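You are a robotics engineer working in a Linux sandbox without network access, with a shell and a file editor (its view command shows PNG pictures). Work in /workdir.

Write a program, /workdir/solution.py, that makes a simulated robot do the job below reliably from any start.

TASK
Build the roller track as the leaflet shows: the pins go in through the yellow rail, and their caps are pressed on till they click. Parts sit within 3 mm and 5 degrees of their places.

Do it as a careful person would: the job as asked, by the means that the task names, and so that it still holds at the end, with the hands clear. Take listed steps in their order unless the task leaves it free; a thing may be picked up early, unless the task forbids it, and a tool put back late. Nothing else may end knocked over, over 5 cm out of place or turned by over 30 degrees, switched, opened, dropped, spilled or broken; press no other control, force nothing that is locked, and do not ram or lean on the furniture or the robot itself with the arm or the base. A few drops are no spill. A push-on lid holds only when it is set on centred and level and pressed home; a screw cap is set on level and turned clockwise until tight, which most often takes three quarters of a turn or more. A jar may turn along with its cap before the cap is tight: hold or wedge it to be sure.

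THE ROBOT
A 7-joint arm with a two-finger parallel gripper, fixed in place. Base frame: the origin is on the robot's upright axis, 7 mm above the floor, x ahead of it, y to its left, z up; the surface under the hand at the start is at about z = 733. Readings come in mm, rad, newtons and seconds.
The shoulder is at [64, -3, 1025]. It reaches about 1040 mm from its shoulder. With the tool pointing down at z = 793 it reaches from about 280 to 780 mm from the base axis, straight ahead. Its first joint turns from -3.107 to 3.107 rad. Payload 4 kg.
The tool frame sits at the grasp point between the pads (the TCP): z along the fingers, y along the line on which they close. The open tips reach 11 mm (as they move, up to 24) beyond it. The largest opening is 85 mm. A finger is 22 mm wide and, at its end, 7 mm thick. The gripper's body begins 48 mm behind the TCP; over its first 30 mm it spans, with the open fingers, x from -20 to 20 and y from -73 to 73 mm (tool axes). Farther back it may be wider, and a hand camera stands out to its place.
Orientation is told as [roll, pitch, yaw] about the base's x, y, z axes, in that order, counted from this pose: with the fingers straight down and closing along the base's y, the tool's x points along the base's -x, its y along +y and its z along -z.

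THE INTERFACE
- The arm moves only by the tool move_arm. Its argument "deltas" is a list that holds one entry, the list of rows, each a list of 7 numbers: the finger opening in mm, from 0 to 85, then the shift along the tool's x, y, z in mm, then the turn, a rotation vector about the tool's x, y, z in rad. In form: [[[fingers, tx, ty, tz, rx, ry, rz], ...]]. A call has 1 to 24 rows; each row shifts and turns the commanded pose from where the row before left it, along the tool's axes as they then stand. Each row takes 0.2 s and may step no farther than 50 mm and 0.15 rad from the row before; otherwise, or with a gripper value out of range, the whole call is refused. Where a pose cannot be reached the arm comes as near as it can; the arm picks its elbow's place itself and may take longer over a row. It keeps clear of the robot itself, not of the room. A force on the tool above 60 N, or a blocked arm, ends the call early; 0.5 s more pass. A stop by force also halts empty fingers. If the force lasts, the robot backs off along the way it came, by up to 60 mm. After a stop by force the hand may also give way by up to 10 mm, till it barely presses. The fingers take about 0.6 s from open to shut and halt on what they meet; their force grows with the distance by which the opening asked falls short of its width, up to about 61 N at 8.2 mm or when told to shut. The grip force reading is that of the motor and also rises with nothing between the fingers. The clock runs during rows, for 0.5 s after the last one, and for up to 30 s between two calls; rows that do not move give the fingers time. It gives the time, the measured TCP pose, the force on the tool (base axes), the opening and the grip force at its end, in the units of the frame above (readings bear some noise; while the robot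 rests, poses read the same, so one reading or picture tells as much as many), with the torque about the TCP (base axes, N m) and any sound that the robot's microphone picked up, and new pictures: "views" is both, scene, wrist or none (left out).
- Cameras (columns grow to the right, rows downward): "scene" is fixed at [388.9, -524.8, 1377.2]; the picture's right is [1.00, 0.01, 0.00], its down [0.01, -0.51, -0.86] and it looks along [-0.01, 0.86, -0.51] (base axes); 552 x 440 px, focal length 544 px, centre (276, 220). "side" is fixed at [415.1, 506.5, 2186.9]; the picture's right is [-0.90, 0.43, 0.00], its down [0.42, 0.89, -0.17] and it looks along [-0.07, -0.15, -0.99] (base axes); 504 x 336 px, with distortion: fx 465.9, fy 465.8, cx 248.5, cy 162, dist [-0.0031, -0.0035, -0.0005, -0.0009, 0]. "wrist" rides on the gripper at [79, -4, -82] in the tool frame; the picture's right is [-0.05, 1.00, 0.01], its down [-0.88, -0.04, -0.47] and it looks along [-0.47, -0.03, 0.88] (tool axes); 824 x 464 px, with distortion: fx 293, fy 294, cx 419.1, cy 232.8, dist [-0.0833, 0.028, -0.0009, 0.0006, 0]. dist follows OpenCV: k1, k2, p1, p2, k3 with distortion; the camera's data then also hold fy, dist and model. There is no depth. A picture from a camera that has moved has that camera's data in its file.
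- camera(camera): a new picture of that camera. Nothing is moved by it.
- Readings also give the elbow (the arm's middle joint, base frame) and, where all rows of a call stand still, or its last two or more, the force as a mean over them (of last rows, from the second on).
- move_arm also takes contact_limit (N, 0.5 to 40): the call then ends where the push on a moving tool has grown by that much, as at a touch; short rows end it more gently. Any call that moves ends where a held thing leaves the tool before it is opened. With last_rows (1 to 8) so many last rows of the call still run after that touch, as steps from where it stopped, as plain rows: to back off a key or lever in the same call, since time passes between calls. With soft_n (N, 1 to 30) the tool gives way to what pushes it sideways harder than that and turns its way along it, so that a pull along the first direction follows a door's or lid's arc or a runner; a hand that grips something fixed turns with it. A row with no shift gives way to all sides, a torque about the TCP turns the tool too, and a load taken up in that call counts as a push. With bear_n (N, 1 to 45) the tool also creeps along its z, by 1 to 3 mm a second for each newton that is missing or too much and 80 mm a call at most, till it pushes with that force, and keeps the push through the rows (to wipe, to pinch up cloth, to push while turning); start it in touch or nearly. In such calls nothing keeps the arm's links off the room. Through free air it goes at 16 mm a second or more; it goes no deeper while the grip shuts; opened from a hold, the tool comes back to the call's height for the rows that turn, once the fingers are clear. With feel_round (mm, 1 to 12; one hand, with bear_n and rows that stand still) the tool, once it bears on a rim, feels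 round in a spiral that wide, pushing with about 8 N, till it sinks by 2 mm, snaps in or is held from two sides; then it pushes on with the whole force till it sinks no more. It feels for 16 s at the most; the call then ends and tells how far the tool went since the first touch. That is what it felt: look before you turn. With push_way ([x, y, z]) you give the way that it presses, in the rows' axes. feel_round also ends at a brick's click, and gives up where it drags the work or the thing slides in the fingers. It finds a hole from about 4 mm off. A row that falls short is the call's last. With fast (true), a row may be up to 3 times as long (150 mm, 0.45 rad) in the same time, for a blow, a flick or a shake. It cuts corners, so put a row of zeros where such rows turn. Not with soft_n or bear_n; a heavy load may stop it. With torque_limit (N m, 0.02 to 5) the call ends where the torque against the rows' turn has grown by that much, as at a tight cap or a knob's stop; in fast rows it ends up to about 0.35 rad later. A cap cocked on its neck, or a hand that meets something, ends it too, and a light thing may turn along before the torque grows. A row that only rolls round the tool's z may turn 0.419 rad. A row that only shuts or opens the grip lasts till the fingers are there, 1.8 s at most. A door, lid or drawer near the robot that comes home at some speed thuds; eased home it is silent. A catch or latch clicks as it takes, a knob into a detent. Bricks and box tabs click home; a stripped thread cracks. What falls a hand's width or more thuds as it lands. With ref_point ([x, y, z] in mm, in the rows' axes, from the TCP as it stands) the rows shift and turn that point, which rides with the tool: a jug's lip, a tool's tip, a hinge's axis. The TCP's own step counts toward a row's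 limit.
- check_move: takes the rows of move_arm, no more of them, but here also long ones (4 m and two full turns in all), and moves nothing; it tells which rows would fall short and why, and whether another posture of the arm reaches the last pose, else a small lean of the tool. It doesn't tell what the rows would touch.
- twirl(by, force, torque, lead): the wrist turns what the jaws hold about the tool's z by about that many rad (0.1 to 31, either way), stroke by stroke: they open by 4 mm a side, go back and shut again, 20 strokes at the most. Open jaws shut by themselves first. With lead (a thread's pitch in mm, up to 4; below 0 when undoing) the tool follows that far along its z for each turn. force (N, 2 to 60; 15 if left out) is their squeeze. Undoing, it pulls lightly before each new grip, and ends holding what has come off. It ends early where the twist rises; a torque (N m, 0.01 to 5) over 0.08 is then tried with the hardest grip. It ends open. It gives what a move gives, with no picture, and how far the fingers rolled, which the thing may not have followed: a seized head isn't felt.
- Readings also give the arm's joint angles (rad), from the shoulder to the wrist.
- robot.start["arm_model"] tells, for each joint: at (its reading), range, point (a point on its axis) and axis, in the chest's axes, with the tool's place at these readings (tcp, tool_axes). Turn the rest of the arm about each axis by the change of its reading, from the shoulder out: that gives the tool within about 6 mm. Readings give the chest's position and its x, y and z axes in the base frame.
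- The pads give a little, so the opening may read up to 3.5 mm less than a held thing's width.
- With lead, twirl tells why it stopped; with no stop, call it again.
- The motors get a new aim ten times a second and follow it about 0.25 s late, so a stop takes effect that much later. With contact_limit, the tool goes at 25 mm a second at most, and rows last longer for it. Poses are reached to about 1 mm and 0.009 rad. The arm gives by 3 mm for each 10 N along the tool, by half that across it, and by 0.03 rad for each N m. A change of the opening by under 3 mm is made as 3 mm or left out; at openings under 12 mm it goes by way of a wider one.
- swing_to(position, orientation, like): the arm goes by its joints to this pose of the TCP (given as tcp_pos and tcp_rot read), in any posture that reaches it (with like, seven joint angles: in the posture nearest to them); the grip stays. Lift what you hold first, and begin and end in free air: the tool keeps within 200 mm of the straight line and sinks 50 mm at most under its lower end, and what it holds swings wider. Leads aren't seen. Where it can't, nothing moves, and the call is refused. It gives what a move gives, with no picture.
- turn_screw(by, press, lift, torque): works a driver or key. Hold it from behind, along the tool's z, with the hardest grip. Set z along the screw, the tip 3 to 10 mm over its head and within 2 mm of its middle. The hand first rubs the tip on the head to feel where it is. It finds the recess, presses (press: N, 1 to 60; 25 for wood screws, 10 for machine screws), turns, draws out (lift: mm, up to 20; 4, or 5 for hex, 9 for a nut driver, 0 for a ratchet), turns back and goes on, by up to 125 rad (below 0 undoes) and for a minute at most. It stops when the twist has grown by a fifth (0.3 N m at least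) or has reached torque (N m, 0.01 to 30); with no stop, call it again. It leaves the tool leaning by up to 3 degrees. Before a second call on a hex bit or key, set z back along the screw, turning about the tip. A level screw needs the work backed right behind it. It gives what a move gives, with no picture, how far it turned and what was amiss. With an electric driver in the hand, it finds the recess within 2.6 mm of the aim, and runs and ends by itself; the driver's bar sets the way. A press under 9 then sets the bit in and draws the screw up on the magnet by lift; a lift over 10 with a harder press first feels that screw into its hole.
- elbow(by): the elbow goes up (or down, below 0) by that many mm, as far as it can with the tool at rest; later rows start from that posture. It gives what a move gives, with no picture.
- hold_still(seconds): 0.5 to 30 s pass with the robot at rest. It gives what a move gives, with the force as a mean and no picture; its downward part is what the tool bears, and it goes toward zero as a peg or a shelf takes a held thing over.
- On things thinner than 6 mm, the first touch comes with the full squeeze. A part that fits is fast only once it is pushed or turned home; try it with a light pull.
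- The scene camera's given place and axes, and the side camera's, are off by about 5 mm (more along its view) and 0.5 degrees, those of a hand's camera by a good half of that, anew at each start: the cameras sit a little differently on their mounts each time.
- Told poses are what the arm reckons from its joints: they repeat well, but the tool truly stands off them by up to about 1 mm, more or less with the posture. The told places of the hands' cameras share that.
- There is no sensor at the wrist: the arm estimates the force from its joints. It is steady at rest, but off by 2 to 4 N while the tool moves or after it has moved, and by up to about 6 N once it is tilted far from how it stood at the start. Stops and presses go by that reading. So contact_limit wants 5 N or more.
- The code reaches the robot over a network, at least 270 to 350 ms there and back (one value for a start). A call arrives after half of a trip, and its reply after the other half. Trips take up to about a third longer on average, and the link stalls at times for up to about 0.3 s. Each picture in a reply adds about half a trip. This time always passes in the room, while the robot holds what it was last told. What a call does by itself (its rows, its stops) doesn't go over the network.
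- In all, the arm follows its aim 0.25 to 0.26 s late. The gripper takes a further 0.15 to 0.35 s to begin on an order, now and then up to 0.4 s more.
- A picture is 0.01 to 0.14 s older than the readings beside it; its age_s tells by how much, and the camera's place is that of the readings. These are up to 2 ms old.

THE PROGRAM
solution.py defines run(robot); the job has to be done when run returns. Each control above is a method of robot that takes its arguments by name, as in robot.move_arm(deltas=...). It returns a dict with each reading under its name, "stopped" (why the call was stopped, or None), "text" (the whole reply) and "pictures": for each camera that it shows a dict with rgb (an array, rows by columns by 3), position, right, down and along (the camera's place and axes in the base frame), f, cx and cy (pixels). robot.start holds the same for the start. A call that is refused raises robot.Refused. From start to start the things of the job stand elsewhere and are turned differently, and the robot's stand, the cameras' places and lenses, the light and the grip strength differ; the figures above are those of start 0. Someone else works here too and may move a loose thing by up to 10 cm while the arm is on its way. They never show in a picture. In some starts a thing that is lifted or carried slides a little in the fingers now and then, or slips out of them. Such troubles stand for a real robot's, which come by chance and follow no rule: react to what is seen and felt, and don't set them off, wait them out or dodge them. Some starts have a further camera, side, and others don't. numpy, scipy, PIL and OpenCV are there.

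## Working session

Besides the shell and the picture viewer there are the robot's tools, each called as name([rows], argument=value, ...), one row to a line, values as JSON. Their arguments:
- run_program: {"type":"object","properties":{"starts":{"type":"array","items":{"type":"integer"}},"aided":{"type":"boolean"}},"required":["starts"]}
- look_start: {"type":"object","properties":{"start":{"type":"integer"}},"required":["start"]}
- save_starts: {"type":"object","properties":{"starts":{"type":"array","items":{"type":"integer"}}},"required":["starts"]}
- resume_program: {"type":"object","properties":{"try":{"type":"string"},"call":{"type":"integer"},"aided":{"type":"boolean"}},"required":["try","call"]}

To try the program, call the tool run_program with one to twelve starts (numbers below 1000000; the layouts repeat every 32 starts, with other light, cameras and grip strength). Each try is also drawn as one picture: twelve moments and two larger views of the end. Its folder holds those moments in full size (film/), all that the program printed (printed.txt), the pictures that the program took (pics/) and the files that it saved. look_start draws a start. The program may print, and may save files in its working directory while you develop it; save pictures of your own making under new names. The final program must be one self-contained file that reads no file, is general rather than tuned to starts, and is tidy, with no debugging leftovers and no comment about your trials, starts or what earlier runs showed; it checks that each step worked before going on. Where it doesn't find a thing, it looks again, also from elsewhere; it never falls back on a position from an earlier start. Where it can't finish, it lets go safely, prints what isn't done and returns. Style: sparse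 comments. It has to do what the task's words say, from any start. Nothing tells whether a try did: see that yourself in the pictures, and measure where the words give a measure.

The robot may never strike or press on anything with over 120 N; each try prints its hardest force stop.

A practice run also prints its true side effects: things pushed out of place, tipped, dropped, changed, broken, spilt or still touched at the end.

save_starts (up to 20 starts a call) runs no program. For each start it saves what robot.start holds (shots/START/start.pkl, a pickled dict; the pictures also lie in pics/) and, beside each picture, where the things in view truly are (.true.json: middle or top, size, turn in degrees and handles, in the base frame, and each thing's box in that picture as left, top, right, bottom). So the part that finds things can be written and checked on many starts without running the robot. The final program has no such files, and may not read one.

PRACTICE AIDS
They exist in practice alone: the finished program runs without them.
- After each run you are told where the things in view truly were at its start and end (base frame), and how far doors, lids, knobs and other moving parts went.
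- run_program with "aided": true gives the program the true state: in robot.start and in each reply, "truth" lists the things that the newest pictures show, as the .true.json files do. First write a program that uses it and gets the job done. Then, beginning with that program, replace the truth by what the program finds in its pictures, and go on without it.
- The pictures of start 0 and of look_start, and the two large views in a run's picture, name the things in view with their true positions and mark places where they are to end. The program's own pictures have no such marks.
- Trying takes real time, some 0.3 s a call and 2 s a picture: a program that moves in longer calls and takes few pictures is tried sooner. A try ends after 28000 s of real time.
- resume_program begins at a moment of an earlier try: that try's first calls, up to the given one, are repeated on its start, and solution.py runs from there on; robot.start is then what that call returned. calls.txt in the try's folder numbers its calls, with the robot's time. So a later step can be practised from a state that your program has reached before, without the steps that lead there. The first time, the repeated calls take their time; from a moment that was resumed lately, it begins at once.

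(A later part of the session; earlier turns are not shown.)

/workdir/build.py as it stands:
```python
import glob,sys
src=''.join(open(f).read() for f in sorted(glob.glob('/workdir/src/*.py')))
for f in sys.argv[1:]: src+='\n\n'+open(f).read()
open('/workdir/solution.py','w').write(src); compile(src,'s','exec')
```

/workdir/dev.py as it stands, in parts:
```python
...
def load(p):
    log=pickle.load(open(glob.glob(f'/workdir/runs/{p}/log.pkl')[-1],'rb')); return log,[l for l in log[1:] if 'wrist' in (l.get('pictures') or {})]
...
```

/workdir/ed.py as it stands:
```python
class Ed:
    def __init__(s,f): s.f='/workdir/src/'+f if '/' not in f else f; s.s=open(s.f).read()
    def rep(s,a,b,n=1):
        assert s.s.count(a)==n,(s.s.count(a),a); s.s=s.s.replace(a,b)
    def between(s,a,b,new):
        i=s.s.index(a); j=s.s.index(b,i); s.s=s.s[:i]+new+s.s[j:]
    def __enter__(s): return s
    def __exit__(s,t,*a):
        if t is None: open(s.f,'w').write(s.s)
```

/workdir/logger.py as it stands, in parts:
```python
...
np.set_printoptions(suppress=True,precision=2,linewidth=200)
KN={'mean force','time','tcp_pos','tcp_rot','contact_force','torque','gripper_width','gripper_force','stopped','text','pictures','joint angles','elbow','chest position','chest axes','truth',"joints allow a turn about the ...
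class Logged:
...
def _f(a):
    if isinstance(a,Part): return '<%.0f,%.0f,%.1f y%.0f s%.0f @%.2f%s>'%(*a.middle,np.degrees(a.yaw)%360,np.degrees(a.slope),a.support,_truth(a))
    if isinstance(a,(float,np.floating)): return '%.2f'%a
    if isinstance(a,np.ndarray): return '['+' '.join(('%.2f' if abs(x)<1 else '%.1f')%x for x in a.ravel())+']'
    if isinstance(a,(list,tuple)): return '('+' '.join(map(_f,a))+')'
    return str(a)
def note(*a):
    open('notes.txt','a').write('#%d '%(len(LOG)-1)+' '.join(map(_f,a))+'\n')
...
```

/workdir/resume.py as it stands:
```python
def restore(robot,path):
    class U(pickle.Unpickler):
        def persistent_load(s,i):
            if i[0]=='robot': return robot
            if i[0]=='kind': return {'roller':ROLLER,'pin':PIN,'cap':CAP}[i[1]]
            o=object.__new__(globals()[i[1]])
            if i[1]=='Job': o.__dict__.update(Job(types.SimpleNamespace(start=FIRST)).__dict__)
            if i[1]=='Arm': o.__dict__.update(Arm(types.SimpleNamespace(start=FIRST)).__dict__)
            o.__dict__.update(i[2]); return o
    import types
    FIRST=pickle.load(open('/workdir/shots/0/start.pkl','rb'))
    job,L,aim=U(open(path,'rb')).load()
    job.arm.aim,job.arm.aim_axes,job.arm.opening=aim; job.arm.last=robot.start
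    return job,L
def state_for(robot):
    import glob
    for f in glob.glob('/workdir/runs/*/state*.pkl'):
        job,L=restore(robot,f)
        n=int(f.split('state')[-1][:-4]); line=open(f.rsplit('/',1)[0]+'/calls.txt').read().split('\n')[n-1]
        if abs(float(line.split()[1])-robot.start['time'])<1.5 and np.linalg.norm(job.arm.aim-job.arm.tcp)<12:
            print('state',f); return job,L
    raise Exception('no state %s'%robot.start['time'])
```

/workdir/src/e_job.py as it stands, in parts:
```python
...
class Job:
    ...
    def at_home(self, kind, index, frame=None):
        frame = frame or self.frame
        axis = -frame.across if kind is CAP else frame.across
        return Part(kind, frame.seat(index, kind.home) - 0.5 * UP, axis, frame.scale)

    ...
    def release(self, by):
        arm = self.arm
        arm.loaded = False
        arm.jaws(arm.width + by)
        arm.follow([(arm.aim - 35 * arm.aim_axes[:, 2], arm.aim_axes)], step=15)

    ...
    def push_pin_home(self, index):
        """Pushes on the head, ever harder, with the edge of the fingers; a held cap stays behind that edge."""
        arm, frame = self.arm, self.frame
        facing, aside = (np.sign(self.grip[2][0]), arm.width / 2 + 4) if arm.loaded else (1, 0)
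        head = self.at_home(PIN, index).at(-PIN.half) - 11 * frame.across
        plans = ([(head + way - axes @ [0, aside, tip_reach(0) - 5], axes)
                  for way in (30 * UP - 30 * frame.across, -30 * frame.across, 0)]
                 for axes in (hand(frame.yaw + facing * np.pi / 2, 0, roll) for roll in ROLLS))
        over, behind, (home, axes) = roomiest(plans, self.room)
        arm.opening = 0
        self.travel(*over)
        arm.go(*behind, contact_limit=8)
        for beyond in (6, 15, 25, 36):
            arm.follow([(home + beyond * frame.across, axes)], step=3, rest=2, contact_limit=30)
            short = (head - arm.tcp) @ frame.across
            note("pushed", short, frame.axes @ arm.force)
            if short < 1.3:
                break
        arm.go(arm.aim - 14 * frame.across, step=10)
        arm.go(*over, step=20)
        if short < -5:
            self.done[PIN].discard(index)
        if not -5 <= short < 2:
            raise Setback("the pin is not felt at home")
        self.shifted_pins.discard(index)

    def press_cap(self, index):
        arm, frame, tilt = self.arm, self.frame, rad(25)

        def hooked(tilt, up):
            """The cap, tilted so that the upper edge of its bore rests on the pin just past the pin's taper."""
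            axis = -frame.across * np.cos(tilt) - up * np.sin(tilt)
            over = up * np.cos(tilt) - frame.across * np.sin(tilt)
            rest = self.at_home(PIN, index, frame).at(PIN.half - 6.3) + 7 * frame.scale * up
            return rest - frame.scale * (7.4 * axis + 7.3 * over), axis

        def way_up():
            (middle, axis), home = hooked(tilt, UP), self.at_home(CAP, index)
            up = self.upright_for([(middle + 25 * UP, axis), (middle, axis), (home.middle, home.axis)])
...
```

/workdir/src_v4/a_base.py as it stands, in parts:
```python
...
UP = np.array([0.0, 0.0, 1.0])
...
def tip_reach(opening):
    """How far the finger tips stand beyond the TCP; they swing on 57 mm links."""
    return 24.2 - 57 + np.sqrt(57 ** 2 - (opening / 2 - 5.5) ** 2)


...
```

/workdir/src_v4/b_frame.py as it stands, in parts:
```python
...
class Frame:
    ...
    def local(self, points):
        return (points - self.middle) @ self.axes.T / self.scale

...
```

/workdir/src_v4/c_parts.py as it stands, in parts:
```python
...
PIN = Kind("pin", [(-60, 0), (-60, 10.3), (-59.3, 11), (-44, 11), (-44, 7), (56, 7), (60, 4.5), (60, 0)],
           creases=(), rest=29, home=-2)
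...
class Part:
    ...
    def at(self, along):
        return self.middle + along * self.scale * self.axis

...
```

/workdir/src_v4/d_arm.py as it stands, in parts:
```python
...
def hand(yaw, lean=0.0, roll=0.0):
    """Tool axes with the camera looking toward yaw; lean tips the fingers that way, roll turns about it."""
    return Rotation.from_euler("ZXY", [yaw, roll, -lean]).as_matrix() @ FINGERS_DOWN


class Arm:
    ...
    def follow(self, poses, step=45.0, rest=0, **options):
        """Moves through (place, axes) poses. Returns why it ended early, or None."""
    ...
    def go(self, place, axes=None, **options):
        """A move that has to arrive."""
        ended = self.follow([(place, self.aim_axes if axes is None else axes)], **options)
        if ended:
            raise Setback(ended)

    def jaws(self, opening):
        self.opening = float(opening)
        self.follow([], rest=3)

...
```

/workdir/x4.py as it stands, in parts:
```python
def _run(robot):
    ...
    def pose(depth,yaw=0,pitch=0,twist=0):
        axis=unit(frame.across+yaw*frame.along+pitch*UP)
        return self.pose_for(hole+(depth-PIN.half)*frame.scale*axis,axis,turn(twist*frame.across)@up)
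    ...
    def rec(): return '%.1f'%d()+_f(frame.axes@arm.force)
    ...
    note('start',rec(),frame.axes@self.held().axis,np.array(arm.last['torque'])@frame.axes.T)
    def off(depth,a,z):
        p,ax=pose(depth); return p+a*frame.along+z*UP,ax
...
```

run_program(starts=[136,128,129,133,134,144,145,151], aided=true)

```text
start 136: the program ran to its end; ended at 1641 s after 816 calls; force stops 0; side effects: none; picture: runs/032_start136/film.png
truly, at the start (base frame, mm): roller middle [288.0, 452.0, 767.0], turned 62.0 degrees; axle pin middle [763.0, 26.0, 760.0], turned -76.0 degrees; roller middle [318.0, 506.0, 767.0], turned -118.0 degrees; axle pin middle [774.0, 76.0, 760.0], turned -12.0 degrees; roller middle [347.0, 560.0, 767.0], turned 67.0 degrees; axle pin middle [785.0, 127.0, 760.0], turned -12.0 degrees; roller middle [376.0, 615.0, 767.0], turned -118.0 degrees; axle pin middle [796.0, 178.0, 760.0], turned -14.0 degrees; axle cap middle [404.0, 334.0, 764.0], turned -56.0 degrees; axle cap middle [425.0, 381.0, 764.0], turned -22.0 degrees; axle cap middle [445.0, 428.0, 764.0], turned -115.0 degrees; axle cap middle [466.0, 476.0, 764.0], turned -115.0 degrees; pin board middle [772.0, 103.0, 744.0], turned -12.0 degrees
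truly, at the end (base frame, mm): roller middle [637.0, 366.0, 776.0], turned 48.0 degrees; axle pin middle [564.0, 281.0, 777.0], turned -132.0 degrees; roller middle [600.0, 325.0, 776.0], turned 48.0 degrees; axle pin middle [639.0, 364.0, 777.0], turned 48.0 degrees; roller middle [562.0, 283.0, 776.0], turned 48.0 degrees; axle pin middle [602.0, 322.0, 777.0], turned 48.0 degrees; roller middle [525.0, 241.0, 776.0], turned 48.0 degrees; axle pin middle [527.0, 239.0, 777.0], turned 48.0 degrees; axle cap middle [597.0, 402.0, 777.0], turned 48.0 degrees; axle cap middle [560.0, 361.0, 777.0], turned 48.0 degrees; axle cap middle [522.0, 320.0, 777.0], turned 48.0 degrees; axle cap middle [485.0, 278.0, 777.0], turned 48.0 degrees; cap board middle [435.0, 408.0, 745.0], turned -24.0 degrees; pin board middle [772.0, 103.0, 744.0], turned -13.0 degrees; leaflet middle [788.0, 531.0, 855.0], turned -29.0 degrees; roller board middle [332.0, 533.0, 746.0], turned -28.0 degrees
Setback: the part slipped out of the fingers
Setback: the pin is not felt at home
Setback: the part slipped out of the fingers
Setback: the part slipped out of the fingers
Setback: the part slipped out of the fingers
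Setback: the cap did not click
Setback: the cap did not click
Setback: the cap cannot be fitted as it is held
Setback: the part slipped out of the fingers
Setback: the fingers met something beside the cap
Setback: the fingers met something beside the cap
Setback: the fingers met something beside the cap
Setback: the fingers met something beside the cap
Setback: the fingers met something beside the cap
Setback: the fingers met something beside the cap
Setback: the part slipped out of the fingers
The track is built: four rollers, four pins, and four caps that clicked.
calls 817 pics 227 time 1640.6 cpu 107

start 128: the program ran to its end; ended at 1156 s after 566 calls; force stops 0; side effects: none; picture: runs/032_start128/film.png
truly, at the start (base frame, mm): roller middle [90.0, 543.0, 767.0], turned 27.0 degrees; axle pin middle [600.0, 119.0, 760.0], turned -74.0 degrees; roller middle [142.0, 570.0, 767.0], turned 29.0 degrees; axle pin middle [635.0, 152.0, 760.0], turned -80.0 degrees; roller middle [193.0, 597.0, 767.0], turned -152.0 degrees; axle pin middle [671.0, 185.0, 760.0], turned -58.0 degrees; roller middle [244.0, 624.0, 767.0], turned 27.0 degrees; axle pin middle [706.0, 218.0, 760.0], turned -67.0 degrees; axle cap middle [202.0, 342.0, 766.0], turned -172.0 degrees; axle cap middle [216.0, 388.0, 766.0], turned -64.0 degrees; axle cap middle [229.0, 434.0, 766.0], turned -109.0 degrees; axle cap middle [242.0, 480.0, 766.0], turned -108.0 degrees; cap board middle [222.0, 411.0, 747.0], turned -16.0 degrees; roller board middle [167.0, 584.0, 746.0], turned -62.0 degrees; leaflet middle [547.0, 533.0, 856.0], turned -44.0 degrees
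truly, at the end (base frame, mm): roller middle [428.0, 371.0, 775.0], turned -134.0 degrees; axle pin middle [430.0, 369.0, 776.0], turned 46.0 degrees; roller middle [319.0, 257.0, 775.0], turned -134.0 degrees; axle pin middle [393.0, 331.0, 776.0], turned 46.0 degrees; roller middle [355.0, 295.0, 775.0], turned 46.0 degrees; axle pin middle [357.0, 293.0, 776.0], turned 46.0 degrees; roller middle [391.0, 333.0, 775.0], turned 46.0 degrees; axle pin middle [321.0, 255.0, 776.0], turned 46.0 degrees; axle cap middle [391.0, 406.0, 776.0], turned -134.0 degrees; axle cap middle [355.0, 368.0, 776.0], turned 47.0 degrees; axle cap middle [319.0, 330.0, 776.0], turned -134.0 degrees; axle cap middle [283.0, 292.0, 776.0], turned 47.0 degrees; cap board middle [221.0, 411.0, 747.0], turned -16.0 degrees; leaflet middle [547.0, 533.0, 856.0], turned -44.0 degrees; roller board middle [166.0, 583.0, 746.0], turned -62.0 degrees; pin board middle [648.0, 174.0, 745.0], turned -47.0 degrees
Setback: the part slipped out of the fingers
Setback: the part slipped out of the fingers
Setback: the part slipped out of the fingers
Setback: the hand has no room with the part held like this
Setback: the part slipped out of the fingers
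Setback: the part slipped out of the fingers
The track is built: four rollers, four pins, and four caps that clicked.
calls 567 pics 162 time 1155.6 cpu 71

start 129: the program ran to its end; ended at 556 s after 301 calls; force stops 0; side effects: track roller was dropped, not set down; picture: runs/032_start129/film.png
truly, at the start (base frame, mm): roller middle [684.0, -14.0, 782.0], turned 58.0 degrees; axle pin middle [290.0, 399.0, 775.0], turned -65.0 degrees; roller middle [716.0, 36.0, 782.0], turned 147.0 degrees; axle pin middle [331.0, 428.0, 775.0], turned -46.0 degrees; roller middle [749.0, 86.0, 782.0], turned 147.0 degrees; axle pin middle [373.0, 457.0, 775.0], turned -65.0 degrees; roller middle [782.0, 136.0, 782.0], turned -124.0 degrees; axle pin middle [414.0, 485.0, 775.0], turned -46.0 degrees; axle cap middle [418.0, 283.0, 781.0], turned -84.0 degrees; axle cap middle [448.0, 317.0, 781.0], turned -134.0 degrees; axle cap middle [479.0, 351.0, 781.0], turned -138.0 degrees; axle cap middle [509.0, 385.0, 781.0], turned 158.0 degrees; cap board middle [464.0, 334.0, 761.0], turned -42.0 degrees; pin board middle [347.0, 449.0, 759.0], turned -55.0 degrees
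truly, at the end (base frame, mm): roller middle [670.0, 274.0, 790.0], turned -139.0 degrees; axle pin middle [290.0, 399.0, 775.0], turned -65.0 degrees; roller middle [630.0, 238.0, 790.0], turned -139.0 degrees; axle pin middle [331.0, 428.0, 775.0], turned -46.0 degrees; roller middle [589.0, 202.0, 790.0], turned -139.0 degrees; axle pin middle [373.0, 457.0, 775.0], turned -65.0 degrees; roller middle [741.0, 133.0, 775.0], turned 74.0 degrees; axle pin middle [414.0, 485.0, 775.0], turned -46.0 degrees; axle cap middle [418.0, 283.0, 781.0], turned -84.0 degrees; axle cap middle [448.0, 317.0, 781.0], turned -134.0 degrees; axle cap middle [479.0, 351.0, 781.0], turned -138.0 degrees; cap board middle [464.0, 334.0, 761.0], turned -42.0 degrees; roller board middle [743.0, 62.0, 761.0], turned -33.0 degrees; leaflet middle [815.0, 434.0, 874.0], turned -40.0 degrees; pin board middle [347.0, 449.0, 759.0], turned -55.0 degrees
Setback: the part slipped out of the fingers
Setback: the part slipped out of the fingers
Setback: the fingers met something beside the roller
Setback: the fingers met something beside the roller
Setback: the fingers met something beside the roller
Setback: the fingers met something beside the roller
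Setback: the fingers met something beside the roller
Setback: the fingers met something beside the roller
Setback: the fingers met something beside the roller
Setback: the fingers met something beside the roller
Setback: the fingers met something beside the roller
Setback: the fingers met something beside the roller
Not finished, as the fingers met something beside the roller. Still to be fitted: 1 rollers, 4 pins, 4 caps.
calls 302 pics 101 time 555.3 cpu 18

start 133: the program ran to its end; ended at 1026 s after 507 calls; force stops 0; side effects: none; picture: runs/032_start133/film.png
truly, at the start (base frame, mm): roller middle [716.0, -77.0, 768.0], turned 71.0 degrees; axle pin middle [255.0, 429.0, 761.0], turned -38.0 degrees; roller middle [736.0, -19.0, 768.0], turned -109.0 degrees; axle pin middle [297.0, 462.0, 761.0], turned -126.0 degrees; roller middle [756.0, 39.0, 768.0], turned 71.0 degrees; axle pin middle [318.0, 510.0, 761.0], turned -38.0 degrees; roller middle [776.0, 97.0, 768.0], turned -109.0 degrees; axle pin middle [350.0, 551.0, 761.0], turned -38.0 degrees; axle cap middle [342.0, 334.0, 768.0], turned 60.0 degrees; axle cap middle [368.0, 377.0, 768.0], turned 60.0 degrees; axle cap middle [394.0, 419.0, 768.0], turned 61.0 degrees; axle cap middle [420.0, 462.0, 768.0], turned 61.0 degrees; pin board middle [296.0, 495.0, 744.0], turned -38.0 degrees; cap board middle [381.0, 398.0, 747.0], turned -31.0 degrees
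truly, at the end (base frame, mm): roller middle [601.0, 291.0, 777.0], turned 43.0 degrees; axle pin middle [603.0, 289.0, 777.0], turned 43.0 degrees; roller middle [561.0, 253.0, 777.0], turned 43.0 degrees; axle pin middle [563.0, 250.0, 777.0], turned 43.0 degrees; roller middle [521.0, 215.0, 777.0], turned 43.0 degrees; axle pin middle [523.0, 212.0, 777.0], turned 43.0 degrees; roller middle [480.0, 177.0, 777.0], turned 43.0 degrees; axle pin middle [482.0, 175.0, 777.0], turned 43.0 degrees; axle cap middle [565.0, 330.0, 777.0], turned 43.0 degrees; axle cap middle [525.0, 291.0, 777.0], turned -137.0 degrees; axle cap middle [484.0, 253.0, 777.0], turned 43.0 degrees; axle cap middle [286.0, 462.0, 755.0], turned 148.0 degrees; pin board middle [300.0, 495.0, 744.0], turned -36.0 degrees; cap board middle [381.0, 398.0, 747.0], turned -31.0 degrees
Setback: the part slipped out of the fingers
Setback: the part slipped out of the fingers
Setback: the part slipped out of the fingers
Setback: the fingers did not close on the cap
Setback: the hand has no room with the part held like this
Setback: out of reach, approached as far as the arm can
Setback: out of reach, approached as far as the arm can
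Setback: out of reach, approached as far as the arm can
Setback: out of reach, approached as far as the arm can
Setback: out of reach, approached as far as the arm can
Setback: out of reach, approached as far as the arm can
Setback: out of reach, approached as far as the arm can
Setback: out of reach, approached as far as the arm can
Not finished, as out of reach, approached as far as the arm can. Still to be fitted: 0 rollers, 0 pins, 1 caps.
calls 508 pics 136 time 1026.2 cpu 56

start 134: the program ran to its end; ended at 1899 s after 901 calls; force stops 0; side effects: track cap is still touched; picture: runs/032_start134/film.png
truly, at the start (base frame, mm): roller middle [188.0, 351.0, 770.0], turned 94.0 degrees; axle pin middle [615.0, -162.0, 763.0], turned -75.0 degrees; roller middle [242.0, 376.0, 770.0], turned 26.0 degrees; axle pin middle [660.0, -141.0, 763.0], turned -56.0 degrees; roller middle [296.0, 401.0, 770.0], turned -161.0 degrees; axle pin middle [705.0, -121.0, 763.0], turned -75.0 degrees; roller middle [349.0, 427.0, 770.0], turned -155.0 degrees; axle pin middle [751.0, -100.0, 763.0], turned -56.0 degrees; axle cap middle [346.0, 228.0, 767.0], turned -129.0 degrees; axle cap middle [376.0, 267.0, 767.0], turned -127.0 degrees; axle cap middle [406.0, 306.0, 767.0], turned -129.0 degrees; axle cap middle [436.0, 344.0, 767.0], turned -129.0 degrees; pin board middle [679.0, -124.0, 747.0], turned -66.0 degrees
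truly, at the end (base frame, mm): roller middle [598.0, 206.0, 778.0], turned 39.0 degrees; axle pin middle [600.0, 203.0, 779.0], turned 39.0 degrees; roller middle [473.0, 104.0, 778.0], turned 39.0 degrees; axle pin middle [558.0, 170.0, 779.0], turned 39.0 degrees; roller middle [514.0, 138.0, 778.0], turned -141.0 degrees; axle pin middle [516.0, 136.0, 779.0], turned 39.0 degrees; roller middle [556.0, 172.0, 778.0], turned -141.0 degrees; axle pin middle [474.0, 102.0, 779.0], turned 39.0 degrees; axle cap middle [565.0, 245.0, 779.0], turned -141.0 degrees; axle cap middle [568.0, 153.0, 825.0], turned 63.0 degrees; axle cap middle [693.0, -67.0, 746.0], turned 61.0 degrees; axle cap middle [365.0, 371.0, 743.0], turned -52.0 degrees; cap board middle [377.0, 294.0, 749.0], turned -28.0 degrees; leaflet middle [740.0, 361.0, 877.0], turned -48.0 degrees; pin board middle [704.0, -155.0, 747.0], turned -73.0 degrees; roller board middle [274.0, 393.0, 749.0], turned -63.0 degrees
Setback: the part slipped out of the fingers
Setback: the part slipped out of the fingers
Setback: the part slipped out of the fingers
Setback: the fingers met something beside the roller
Setback: the fingers met something beside the roller
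Setback: the fingers met something beside the roller
Setback: the part slipped out of the fingers
Setback: the part slipped out of the fingers
Setback: the part slipped out of the fingers
Setback: the hand has no room with the part held like this
Setback: the fingers met something beside the cap
Setback: the fingers met something beside the cap
Setback: the fingers met something beside the cap
Setback: the part slipped out of the fingers
Setback: the part slipped out of the fingers
Setback: the part slipped out of the fingers
Setback: the part slipped out of the fingers
Setback: the hand has no room with the part held like this
Setback: out of reach, approached as far as the arm can
Setback: out of reach, approached as far as the arm can
Setback: out of reach, approached as far as the arm can
Setback: out of reach, approached as far as the arm can
Setback: out of reach, approached as far as the arm can
Setback: out of reach, approached as far as the arm can
Not finished, as out of reach, approached as far as the arm can. Still to be fitted: 0 rollers, 0 pins, 3 caps.
calls 902 pics 297 time 1899.0 cpu 154

start 144: the program ran to its end; ended at 1430 s after 648 calls; force stops 0; side effects: none; picture: runs/032_start144/film.png
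truly, at the start (base frame, mm): roller middle [795.0, 272.0, 765.0], turned -107.0 degrees; axle pin middle [318.0, 634.0, 758.0], turned 86.0 degrees; roller middle [776.0, 216.0, 765.0], turned -105.0 degrees; axle pin middle [283.0, 598.0, 758.0], turned 86.0 degrees; roller middle [756.0, 160.0, 765.0], turned -105.0 degrees; axle pin middle [248.0, 563.0, 758.0], turned 175.0 degrees; roller middle [737.0, 105.0, 765.0], turned -97.0 degrees; axle pin middle [214.0, 528.0, 758.0], turned 175.0 degrees; axle cap middle [264.0, 351.0, 766.0], turned 44.0 degrees; axle cap middle [296.0, 384.0, 766.0], turned 44.0 degrees; axle cap middle [327.0, 417.0, 766.0], turned 44.0 degrees; axle cap middle [359.0, 449.0, 766.0], turned -63.0 degrees
truly, at the end (base frame, mm): roller middle [417.0, 288.0, 773.0], turned 44.0 degrees; axle pin middle [477.0, 302.0, 774.0], turned -138.0 degrees; roller middle [455.0, 325.0, 773.0], turned 44.0 degrees; axle pin middle [535.0, 397.0, 775.0], turned -136.0 degrees; roller middle [493.0, 362.0, 774.0], turned -137.0 degrees; axle pin middle [496.0, 359.0, 774.0], turned -136.0 degrees; roller middle [533.0, 399.0, 775.0], turned 42.0 degrees; axle pin middle [527.0, 359.0, 780.0], turned -148.0 degrees; axle cap middle [264.0, 351.0, 766.0], turned 44.0 degrees; axle cap middle [296.0, 384.0, 766.0], turned 44.0 degrees; axle cap middle [327.0, 417.0, 766.0], turned 44.0 degrees; axle cap middle [359.0, 449.0, 766.0], turned -63.0 degrees; cap board middle [311.0, 400.0, 745.0], turned -44.0 degrees; pin board middle [271.0, 575.0, 742.0], turned 135.0 degrees; leaflet middle [672.0, 633.0, 861.0], turned -49.0 degrees; roller board middle [764.0, 187.0, 744.0], turned 161.0 degrees
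Setback: the part slipped out of the fingers
Setback: the part slipped out of the fingers
Setback: the part slipped out of the fingers
Setback: the part slipped out of the fingers
Setback: the pin is no longer where it was
Setback: the pin is not felt at home
Setback: the part slipped out of the fingers
Setback: stopped in row 3: the force on the tool changed by as much as was asked; the commanded pose now lies on the row's line, as far along as the tool got
Setback: the fingers met something beside the pin
Setback: stopped in row 3: the force on the tool changed by as much as was asked; the commanded pose now lies on the row's line, as far along as the tool got
Setback: the fingers met something beside the pin
Setback: the fingers met something beside the pin
Setback: stopped in row 2: the force on the tool changed by as much as was asked; the commanded pose now lies on the row's line, as far along as the tool got
Setback: the fingers met something beside the pin
Setback: the fingers met something beside the pin
Setback: the fingers met something beside the pin
Not finished, as the fingers met something beside the pin. Still to be fitted: 0 rollers, 2 pins, 4 caps.
calls 649 pics 227 time 1430.0 cpu 169

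start 145: the program ran to its end; ended at 1448 s after 665 calls; force stops 0; side effects: none; picture: runs/032_start145/film.png
truly, at the start (base frame, mm): roller middle [629.0, 80.0, 782.0], turned -123.0 degrees; axle pin middle [232.0, 358.0, 775.0], turned -28.0 degrees; roller middle [662.0, 131.0, 782.0], turned 57.0 degrees; axle pin middle [266.0, 395.0, 775.0], turned -42.0 degrees; roller middle [695.0, 181.0, 782.0], turned 57.0 degrees; axle pin middle [300.0, 432.0, 775.0], turned -42.0 degrees; roller middle [728.0, 231.0, 782.0], turned 57.0 degrees; axle pin middle [334.0, 470.0, 775.0], turned -57.0 degrees; axle cap middle [370.0, 333.0, 781.0], turned 29.0 degrees; axle cap middle [412.0, 356.0, 781.0], turned 29.0 degrees; axle cap middle [453.0, 379.0, 781.0], turned 29.0 degrees; axle cap middle [495.0, 402.0, 781.0], turned 30.0 degrees; pin board middle [277.0, 419.0, 759.0], turned -42.0 degrees
truly, at the end (base frame, mm): roller middle [571.0, 293.0, 790.0], turned 43.0 degrees; axle pin middle [573.0, 290.0, 791.0], turned 43.0 degrees; roller middle [531.0, 255.0, 790.0], turned 43.0 degrees; axle pin middle [454.0, 178.0, 791.0], turned 43.0 degrees; roller middle [491.0, 218.0, 790.0], turned 43.0 degrees; axle pin middle [493.0, 216.0, 791.0], turned 43.0 degrees; roller middle [452.0, 180.0, 790.0], turned 43.0 degrees; axle pin middle [533.0, 253.0, 791.0], turned 43.0 degrees; axle cap middle [535.0, 331.0, 791.0], turned -137.0 degrees; axle cap middle [495.0, 293.0, 791.0], turned -169.0 degrees; axle cap middle [416.0, 218.0, 791.0], turned 43.0 degrees; axle cap middle [455.0, 256.0, 791.0], turned -137.0 degrees; cap board middle [431.0, 367.0, 761.0], turned -61.0 degrees; roller board middle [679.0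, 156.0, 760.0], turned -33.0 degrees; pin board middle [277.0, 419.0, 759.0], turned -43.0 degrees; leaflet middle [713.0, 501.0, 880.0], turned -40.0 degrees
Setback: the part slipped out of the fingers
Setback: the part slipped out of the fingers
Setback: the part slipped out of the fingers
Setback: the part slipped out of the fingers
Setback: the part slipped out of the fingers
Setback: the hand has no room with the part held like this
Setback: the part slipped out of the fingers
The track is built: four rollers, four pins, and four caps that clicked.
calls 666 pics 206 time 1447.5 cpu 94

start 151: the program ran to its end; ended at 2912 s after 1389 calls; force stops 0; side effects: track cap on the floor; picture: runs/032_start151/film.png
truly, at the start (base frame, mm): roller middle [683.0, 328.0, 775.0], turned 52.0 degrees; axle pin middle [322.0, 742.0, 768.0], turned 119.0 degrees; roller middle [642.0, 282.0, 775.0], turned 48.0 degrees; axle pin middle [277.0, 717.0, 768.0], turned 119.0 degrees; roller middle [602.0, 237.0, 775.0], turned 48.0 degrees; axle pin middle [232.0, 692.0, 768.0], turned 119.0 degrees; roller middle [561.0, 191.0, 775.0], turned 51.0 degrees; axle pin middle [188.0, 667.0, 768.0], turned 119.0 degrees; axle cap middle [348.0, 529.0, 774.0], turned -59.0 degrees; axle cap middle [367.0, 572.0, 774.0], turned -114.0 degrees; axle cap middle [387.0, 615.0, 774.0], turned -114.0 degrees; axle cap middle [406.0, 658.0, 774.0], turned 1.0 degrees; cap board middle [377.0, 594.0, 754.0], turned -24.0 degrees
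truly, at the end (base frame, mm): roller middle [434.0, 371.0, 784.0], turned -132.0 degrees; axle pin middle [474.0, 410.0, 784.0], turned 48.0 degrees; roller middle [472.0, 412.0, 784.0], turned -132.0 degrees; axle pin middle [437.0, 369.0, 784.0], turned -132.0 degrees; roller middle [509.0, 452.0, 784.0], turned 47.0 degrees; axle pin middle [511.0, 450.0, 784.0], turned 47.0 degrees; roller middle [546.0, 493.0, 784.0], turned 48.0 degrees; axle pin middle [548.0, 491.0, 784.0], turned 48.0 degrees; axle cap middle [507.0, 529.0, 784.0], turned 48.0 degrees; axle cap middle [-91.0, 774.0, 8.0], turned -121.0 degrees; axle cap middle [470.0, 488.0, 784.0], turned -133.0 degrees; axle cap middle [433.0, 448.0, 784.0], turned -132.0 degrees; cap board middle [360.0, 609.0, 754.0], turned -27.0 degrees; roller board middle [641.0, 257.0, 754.0], turned 137.0 degrees; leaflet middle [763.0, 531.0, 879.0], turned -51.0 degrees; pin board middle [259.0, 697.0, 752.0], turned 119.0 degrees
Setback: the part slipped out of the fingers
Setback: the part slipped out of the fingers
Setback: the part slipped out of the fingers
Setback: the part slipped out of the fingers
Setback: the fingers met something beside the pin
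Setback: the fingers met something beside the pin
Setback: the fingers met something beside the pin
Setback: the fingers met something beside the pin
Setback: the fingers met something beside the pin
Setback: the fingers met something beside the pin
Setback: the fingers met something beside the pin
Setback: the part slipped out of the fingers
Setback: the fingers met something beside the pin
Setback: the fingers met something beside the pin
Setback: the fingers met something beside the pin
Setback: the fingers met something beside the pin
Setback: the fingers met something beside the pin
Setback: the fingers met something beside the pin
Setback: the fingers met something beside the pin
Setback: the fingers met something beside the pin
Setback: the fingers met something beside the pin
Setback: the part slipped out of the fingers
Setback: the part slipped out of the fingers
Setback: the hand has no room with the part held like this
Setback: the part slipped out of the fingers
Setback: the part slipped out of the fingers
Setback: the part slipped out of the fingers
Setback: the fingers met something beside the cap
Setback: the part slipped out of the fingers
Setback: the hand has no room with the part held like this
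Setback: the part slipped out of the fingers
Setback: the part slipped out of the fingers
Setback: stopped in row 2: the arm was blocked; the commanded pose is now the measured one
Setback: stopped in row 2: the arm was blocked; the commanded pose is now the measured one
Setback: the part slipped out of the fingers
Setback: the part slipped out of the fingers
Setback: the hand has no room with the part held like this
Setback: the part slipped out of the fingers
Setback: the part slipped out of the fingers
Not finished, as no loose cap can be found within reach. Still to be fitted: 0 rollers, 0 pins, 1 caps.
calls 1390 pics 454 time 2911.4 cpu 156
```

```bash
cd /workdir; grep -h "pushed\|DROP\|not felt\|not click" runs/032_start136/notes.txt | cut -c1-100 | head -24; echo; sed -n '/DROP/,$p' runs/032_start129/notes.txt | grep -v "home \|!!\|SETBACK\|guesses" | tail -42 | head -24 | cut -c1-150
```

```text
#151 DROP (pick) [805.6 16.9 825.3]
#204 pushed 12.38 [5.1 -21.3 -0.89]
#205 pushed 12.01 [8.6 -31.6 -0.96]
#206 pushed 11.44 [11.3 -42.1 -0.73]
#207 pushed 11.34 [10.3 -42.9 -0.40]
#209 SETBACK the pin is not felt at home
#242 pushed 12.34 [5.8 -21.1 -0.78]
#243 pushed -0.43 [0.48 -16.1 -0.80]
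#266 DROP (insert_pin travel) [678.4 146.7 814.4]
#312 pushed 12.28 [2.6 -22.8 -0.58]
#313 pushed -0.16 [3.7 -18.6 0.20]
#347 DROP (insert_pin push_to) [613.4 161.6 793.8]
#386 pushed 12.72 [4.1 -23.7 0.08]
#387 pushed 0.02 [4.2 -30.3 0.39]
#413 pushed -0.22 [1.2 -6.7 -2.1]
#456 DROP (press_cap settle) [550.4 370.7 803.1]
#504 SETBACK the cap did not click
#509 pushed -0.22 [1.8 -7.1 -2.8]
#525 SETBACK the cap did not click
#530 pushed -0.28 [1.8 -9.8 -0.91]
#628 DROP (press_cap travel) [476.9 431.2 840.2]
#756 DROP (press_cap travel) [465.8 295.7 823.3]

#123 grasp [146.9 -9.0 0.42] 0
#127 grip 32.50 32.87 30.20 [0.01 -0.61 0.20] [-0.60 -1.6 0.12]
#133 DROP (lay_roller travel) [738.7 139.4 856.0]
#155 seen roller [739.6 140.7 783.9] (<729,131,775.6 y165 s-0 @0.82 err[0.36 0.86 0.60]>)
#157 pick roller <729,131,775.6 y165 s-1 @0.83 err[0.35 0.87 0.58]> 0.83
#157 grasp [165.1 0.00 0.60] 0
#159 met [-0.35 0.40 8.2]
#169 seen roller [729.4 131.3 775.6] (<729,131,775.8 y165 s-1 @0.80 err[-0.38 0.51 0.76]>)
#171 pick roller <729,131,775.6 y165 s-1 @0.79 err[-0.41 0.55 0.64]> 0.83
#171 grasp [165.3 -9.0 1.4] 0
#173 met [-0.68 -0.20 8.7]
#183 seen roller [729.2 131.4 775.8] (<731,132,775.7 y165 s-1 @0.83 err[-0.27 0.65 0.67]>)
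#185 pick roller <731,132,775.6 y165 s-1 @0.82 err[-0.29 0.62 0.63]> 0.85
#185 grasp [164.9 9.0 1.1] 0
#187 met [-0.16 1.5 9.3]
#197 seen roller [731.1 132.3 775.7] (<731,131,775.9 y165 s-1 @0.82 err[0.19 0.04 0.95]>)
#199 pick roller <731,131,775.8 y165 s-1 @0.79 err[0.26 0.09 0.82]> 0.71
#199 grasp [165.7 -18.0 1.5] 0
#204 met [-0.57 0.23 7.3]
#214 seen roller [730.8 131.0 775.9] (<733,132,775.7 y165 s-1 @0.87 err[-0.05 0.66 0.73]>)
#216 pick roller <733,132,775.7 y165 s-1 @0.88 err[-0.01 0.59 0.71]> 0.90
#216 grasp [165.1 0.00 13.3] 0
#221 met [-0.97 0.51 7.2]
#231 seen roller [732.9 132.3 775.7] (<735,133,775.7 y165 s-1 @0.83 err[0.09 0.44 0.67]>)
```

```bash
cd /workdir && python3 - <<'E'
from dev import *
log,_=load('032_start136')
for i in range(203,212):
    T=[(t['centre'],t['tilt']) for t in log[i].get('truth') or [] if t['name']=='axle pin' and t['centre'][2]>770]
    print(i,log[i]['time'],log[i]['tcp_pos'],log[i]['tcp_rot'],log[i]['contact_force'],T)
s=open('x4.py').read()
s=s[:s.index("    def off(")]+'''    head = self.at_home(PIN, index).at(-PIN.half) - 11 * frame.across
    def P(beyond,a=0,z=0,lean=0,yaw=0):
        axes=hand(frame.yaw+np.pi/2+yaw,lean,-.05)
        return head+11*frame.across+beyond*frame.across+a*frame.along+z*UP-axes@[-11,0,tip_reach(0)-5],axes
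    def r2(): return '%.1f'%((head-arm.tcp)@frame.across)+_f(frame.axes@arm.force)
    def through(): return (head-arm.tcp)@frame.across<6
    for kind in ('wait','pump','orbit','updown','tap','lean','pump'):
        arm.follow([pose(92)],step=4,rest=1)
        self.release(12); arm.opening=0
        arm.go(*P(-30,0,35)); arm.go(*P(-30),step=15)
        out=[]
        if kind=='tap':
            for step in (20,45):
                arm.follow([P(-38)],step=45); arm.follow([P(6)],step=step,rest=2); out.append(r2())
                if through(): break
        else:
            lean=.12*(kind=='lean')
            arm.follow([P(-30,0,-4*bool(lean),lean),P(0,0,-4*bool(lean),lean)],step=5,rest=2); out.append(r2())
            for b in (0,6,12,18):
                if through() and not lean: break
                arm.follow({'wait':[P(b)]*20,'pump':[P(b),P(b),P(b-14),P(b-14)]*4+[P(b)],
                    'orbit':[P(b,7*np.sin(p),7*np.cos(p)) for p in np.linspace(0,4*np.pi,18)]+[P(b)],
                    'updown':[P(b,0,z) for z in (-3,-6,-9,-12,-12,-6,0)*2],'lean':[P(b,0,-4,lean)]*3}[kind],step=20,rest=2)
                out.append(r2())
        arm.follow([P(-25),P(-25,0,35)],step=15)
        arm.opening=40
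        p,ax=pose(98); arm.go(p-35*ax[:,2],ax,step=15)
        T=[frame.local(np.array(t['centre'],float))[1]+106 for t in arm.robot.move_arm(deltas=[[[40,0,0,0,0,0,0]]],views='wrist')['truth'] if t['name']=='axle pin' and t['centre'][2]>770]
        arm.go(*pose(T[0]),step=10); arm.jaws(0)
        back=[]
        for dd in (96,92,88,84):
            if dd<T[0]: arm.follow([pose(dd)],step=4,rest=1); back.append(rec())
        note(kind,' '.join(out),'depth',T[0],'back',' '.join(back))
'''
open('x4.py','w').write(s)
E
python3 build.py logger.py resume.py x4.py
```

```text
203 412.1 [712.6, 295.6, 797.7] [-0.052, 0.0, 2.4] [1.6, 1.5, -3.1] [([650.0, 354.0, 776.0], 91)]
204 415.7 [697.9, 305.5, 799.1] [-0.054, 0.026, 2.386] [18.6, -11.1, -0.9] [([649.0, 355.0, 777.0], 91)]
205 417.7 [697.5, 305.6, 799.3] [-0.059, 0.038, 2.379] [29.2, -15.0, -0.9] [([649.0, 355.0, 777.0], 91)]
206 419.8 [696.9, 305.8, 799.1] [-0.066, 0.049, 2.37] [38.7, -20.3, -0.7] [([649.0, 355.0, 777.0], 91)]
207 422.4 [696.4, 305.4, 800.4] [-0.068, 0.086, 2.375] [2.9, -1.7, -3.1] [([649.0, 355.0, 777.0], 90)]
208 423.6 [705.7, 297.0, 798.9] [-0.066, 0.079, 2.377] [-0.6, -0.4, -1.1] [([649.0, 355.0, 777.0], 90)]
209 425.6 [712.5, 296.0, 824.7] [-0.051, -0.004, 2.403] [0.8, 1.9, -1.3] [([649.0, 355.0, 777.0], 90)]
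210 427.2 [712.3, 296.0, 840.2] [-0.052, -0.003, 2.405] [2.1, 3.0, -0.8] [([649.0, 355.0, 777.0], 90)]
211 430.2 [741.7, 55.9, 869.3] [-0.627, -0.002, 2.967] [2.3, 0.7, -5.6] [([649.0, 355.0, 777.0], 90)]
```

resume_program(try="028_start136", call=146, aided=true)

```text
start 136: the program ran to its end; ended at 504 s after 118 calls; force stops 0; side effects: track pin is still touched; picture: runs/033_start136/film.png
truly, at the start (base frame, mm): roller middle [288.0, 452.0, 767.0], turned 62.0 degrees; axle pin middle [763.0, 26.0, 760.0], turned -76.0 degrees; roller middle [318.0, 506.0, 767.0], turned -118.0 degrees; axle pin middle [774.0, 76.0, 760.0], turned -12.0 degrees; roller middle [347.0, 560.0, 767.0], turned 67.0 degrees; axle pin middle [785.0, 127.0, 760.0], turned -12.0 degrees; roller middle [376.0, 615.0, 767.0], turned -118.0 degrees; axle pin middle [796.0, 178.0, 760.0], turned -14.0 degrees; axle cap middle [404.0, 334.0, 764.0], turned -56.0 degrees; axle cap middle [425.0, 381.0, 764.0], turned -22.0 degrees; axle cap middle [445.0, 428.0, 764.0], turned -115.0 degrees; axle cap middle [466.0, 476.0, 764.0], turned -115.0 degrees; pin board middle [772.0, 103.0, 744.0], turned -12.0 degrees
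truly, at the end (base frame, mm): roller middle [638.0, 365.0, 776.0], turned 50.0 degrees; axle pin middle [650.0, 354.0, 777.0], turned 50.0 degrees; roller middle [600.0, 324.0, 776.0], turned 48.0 degrees; axle pin middle [774.0, 76.0, 760.0], turned -47.0 degrees; roller middle [562.0, 283.0, 776.0], turned -132.0 degrees; axle pin middle [785.0, 127.0, 760.0], turned -47.0 degrees; roller middle [525.0, 241.0, 776.0], turned 48.0 degrees; axle pin middle [796.0, 178.0, 760.0], turned -59.0 degrees; axle cap middle [404.0, 334.0, 764.0], turned -56.0 degrees; axle cap middle [425.0, 381.0, 764.0], turned -22.0 degrees; axle cap middle [445.0, 428.0, 764.0], turned -115.0 degrees; axle cap middle [466.0, 476.0, 764.0], turned -115.0 degrees; leaflet middle [788.0, 531.0, 855.0], turned -29.0 degrees; pin board middle [772.0, 103.0, 744.0], turned -12.0 degrees; cap board middle [435.0, 405.0, 745.0], turned -23.0 degrees; roller board middle [332.0, 533.0, 746.0], turned -28.0 degrees
state /workdir/runs/028_start136/state146.pkl
calls 119 pics 7 time 503.5 cpu 1
```

```bash
cd /workdir && cat runs/033_*/notes.txt | cut -c1-300
```

```text
#1 start 85.0[1.9 -0.86 -4.3] [-0.00 1.00 0.00] [-0.10 0.22 -0.07]
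#18 wait 11.9[3.8 -15.3 -1.6] 11.8[3.7 -15.5 -1.5] -0.5[1.2 -7.7 -3.5] depth 104.28 back 100.4[0.31 2.3 -0.20] 96.5[-2.1 3.6 0.90] 92.3[-3.4 4.0 -0.10] 86.9[-2.9 2.7 1.2]
#34 pump 11.9[-0.43 -14.3 -1.1] 0.6[1.6 -1.6 -3.0] depth 102.86 back 99.7[0.29 3.5 -0.10] 96.0[-1.6 4.9 0.00] 89.5[2.6 4.1 0.50] 84.5[0.79 1.9 -1.2]
#50 orbit 12.3[4.4 -12.8 -1.6] -0.3[2.3 1.6 0.06] depth 104.28 back 104.2[-4.3 6.1 4.1] 98.4[-3.8 5.0 3.3] 97.9[-5.3 8.2 3.1] 89.7[-3.1 2.8 2.9]
#66 updown 12.1[5.2 -12.1 -2.2] -0.6[0.73 -1.0 -0.94] depth 104.28 back 101.4[-2.2 4.5 1.5] 97.7[-3.1 4.7 -0.20] 93.7[-3.4 3.8 -0.10] 88.5[-2.9 3.8 1.8]
#84 tap 11.8[4.6 -19.9 -1.4] -0.6[2.0 -7.4 -1.1] depth 104.28 back 103.2[-4.2 4.1 1.6] 98.2[-4.7 5.4 2.5] 94.5[-4.6 5.2 0.60] 89.8[-2.9 5.9 1.2]
#103 lean 2.0[2.2 -3.1 -2.6] 2.0[2.7 -3.0 -1.6] 1.6[2.1 -8.8 -1.8] 1.3[4.6 -16.2 -1.4] 1.3[5.3 -21.5 -0.45] depth 104.28 back 103.9[-4.8 5.7 3.4] 99.5[-2.7 4.1 3.0] 93.1[-4.2 3.9 1.0] 93.0[-6.2 6.6 2.4]
#118 pump -0.9[2.2 -2.4 -1.6] depth 104.28 back 103.7[-6.2 5.0 3.0] 95.9[-4.0 4.5 1.6] 95.9[-6.0 7.8 2.7] 88.8[-2.1 3.1 2.7]
```

```bash
cd /workdir && python3 - <<'E'
from ed import Ed
with Ed('e_job.py') as e:
    e.rep("""        for beyond in (6, 15, 25, 36):
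            arm.follow([(home + beyond * frame.across, axes)], step=3, rest=2, contact_limit=30)
""","""        circles = [7 * np.sin(phase) * frame.along + 5 * np.cos(phase) * UP for phase in np.linspace(0, 4 * np.pi, 17)]
        for attempt, beyond in enumerate((6, 3, 6, 10, 6, 16, 22)):
            shifts = [-(14 + beyond) * frame.across, *circles, 0] if attempt else [0]
            arm.follow([(home + beyond * frame.across + shift, axes) for shift in shifts], step=6, rest=2)
""")
    e.rep('''"""Pushes on the head, ever harder, with the edge of the fingers; a held cap stays behind that edge."""''','''"""Pushes on the head with the edge of the fingers, and in small circles if the pin catches in the blue
        rail. A held cap stays behind that edge."""''')
E
tail -48 runs/032_start133/notes.txt | grep -v "home \|SETBACK" | head -22 | cut -c1-250; echo;  tail -24 runs/032_start134/notes.txt | grep -v "home \|SETBACK" | head -12 | cut -c1-250
```

```text
#426 hold cap [-0.20 0.23 -0.08] -0.19 <430,229,799.9 y313 s-0 @0.76 err[0.97 -0.30 -1.1]> 21.60
#429 DROP (press_cap) [435.3 225.6 820.5]
#446 guesses cap ((1 [433.4 227.3]) (0.53 [377.6 289.4]) (0.50 [401.6 262.9]) (0.33 [388.7 273.5]))
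#452    id 1 <441,218,737.4 y42 s-2 @0.47> False
#452 seen cap [433.4 227.3 767.1] (<386,271,741.0 y177 s-89 @0.88 err[-0.70 -0.60 0.99]>)
#458    id 0.22 <454,210,773.1 y75 s-8 @0.58> False
#458 seen cap [385.7 270.6 741.0] (<386,271,740.8 y0 s-90 @0.91 err[0.97 0.59 0.82]>)
#460 pick cap <386,271,739.6 y180 s90 @0.80 err[-0.98 -0.59 -0.41]> 0.79
#460 grasp [-16.8 0.00 -31.0] 0
#463 grip 0.00 21.66 46.40 [-0.41 -0.36 0.10] [-1.4 0.57 0.38]
#472    id 0.23 <453,210,774.1 y76 s-9 @0.59> False
#472    id 1 <387,258,785.3 y41 s-3 @0.14> False
#472 seen cap [386.0 270.6 740.8] (<345,191,740.4 y360 s-89 @0.87 err[1.0 0.45 0.41]>)
#478 seen cap [345.0 191.4 740.4] (<345,191,740.5 y0 s-89 @0.90 err[1.1 0.43 0.49]> <498,131,747.1 y75 s-0 @0.65>)
#480 pick cap <345,191,739.5 y180 s89 @0.76 err[-1.1 -0.39 -0.54]> 0.77
#480 grasp [-16.8 0.00 -31.0] 0
#486 grip 21.20 21.66 64.80 [0.75 -0.17 -0.06] [-0.57 0.71 0.28]
#494 put back <292,466,756.0 y232 s12 @0.00 err[-0.94 -0.33 -0.95]> [12.0 0.00]
#497   !! pick>find>look_over>travel>rise>go None {'out of reach, approached as far as the arm can': 'row 2 (row 2: joint 4 at its end (1 is at the shoulder); short by 22.0 mm and 0.0 rad)'}
#498   !! pick>find>look_over>travel>rise>go None {'out of reach, approached as far as the arm can': 'row 1 (row 1: joint 4 at its end (1 is at the shoulder); short by 22.0 mm and 0.0 rad)'}
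#499   !! pick>find>look_over>travel>rise>go None {'out of reach, approached as far as the arm can': 'row 1 (row 1: joint 4, 6 at its end (1 is at the shoulder); short by 22.0 mm and 0.0 rad)'}
#500   !! pick>find>look_over>travel>rise>go None {'out of reach, approached as far as the arm can': 'row 1 (row 1: joint 4, 6 at its end (1 is at the shoulder); short by 22.0 mm and 0.0 rad)'}

#859 pick cap <489,284,742.8 y179 s89 @0.76 err[-0.57 -0.56 -0.22]> 0.81
#859 grasp [9.1 0.00 -31.0] 0
#864 grip 20.70 21.10 51.80 [-0.18 -0.45 -0.09] [0.43 -0.47 0.07]
#874 put back <658,-136,758.7 y204 s12 @0.00 err[0.02 0.31 -0.30]> [12.0 0.00]
#883 seen cap [657.9 -136.6 756.4] (<653,-136,757.4 y31 s-1 @0.73 err[-0.43 0.05 -0.58]> <693,-67,744.0 y150 s-0 @0.69 err[-0.06 0.45 -2.0]>)
#885 pick cap <653,-136,757.4 y31 s-1 @0.72 err[-0.49 0.04 -0.57]> 0.70
#885 grasp [-149.4 0.00 -0.90] 0
#889 grip 20.70 21.10 51.30 [-0.25 -0.15 -0.49] [1.2 0.37 1.5]
#893   !! press_cap>travel None {'out of reach, approached as far as the arm can': 'row 17 (row 17: joint 7 at its end (1 is at the shoulder); short by 8.0 mm and 0.035 rad)'}
#894   !! press_cap>travel None {'out of reach, approached as far as the arm can': 'row 1 (row 1: joint 7 at its end (1 is at the shoulder); short by 14.0 mm and 0.07 rad)'}
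#895   !! press_cap>travel None {'out of reach, approached as far as the arm can': 'row 1 (row 1: joint 7 at its end (1 is at the shoulder); short by 14.0 mm and 0.052 rad)'}
#896   !! put_back>travel None {'out of reach, approached as far as the arm can': 'row 1 (row 1: joint 7 at its end (1 is at the shoulder); short by 17.0 mm and 0.122 rad)'}
```

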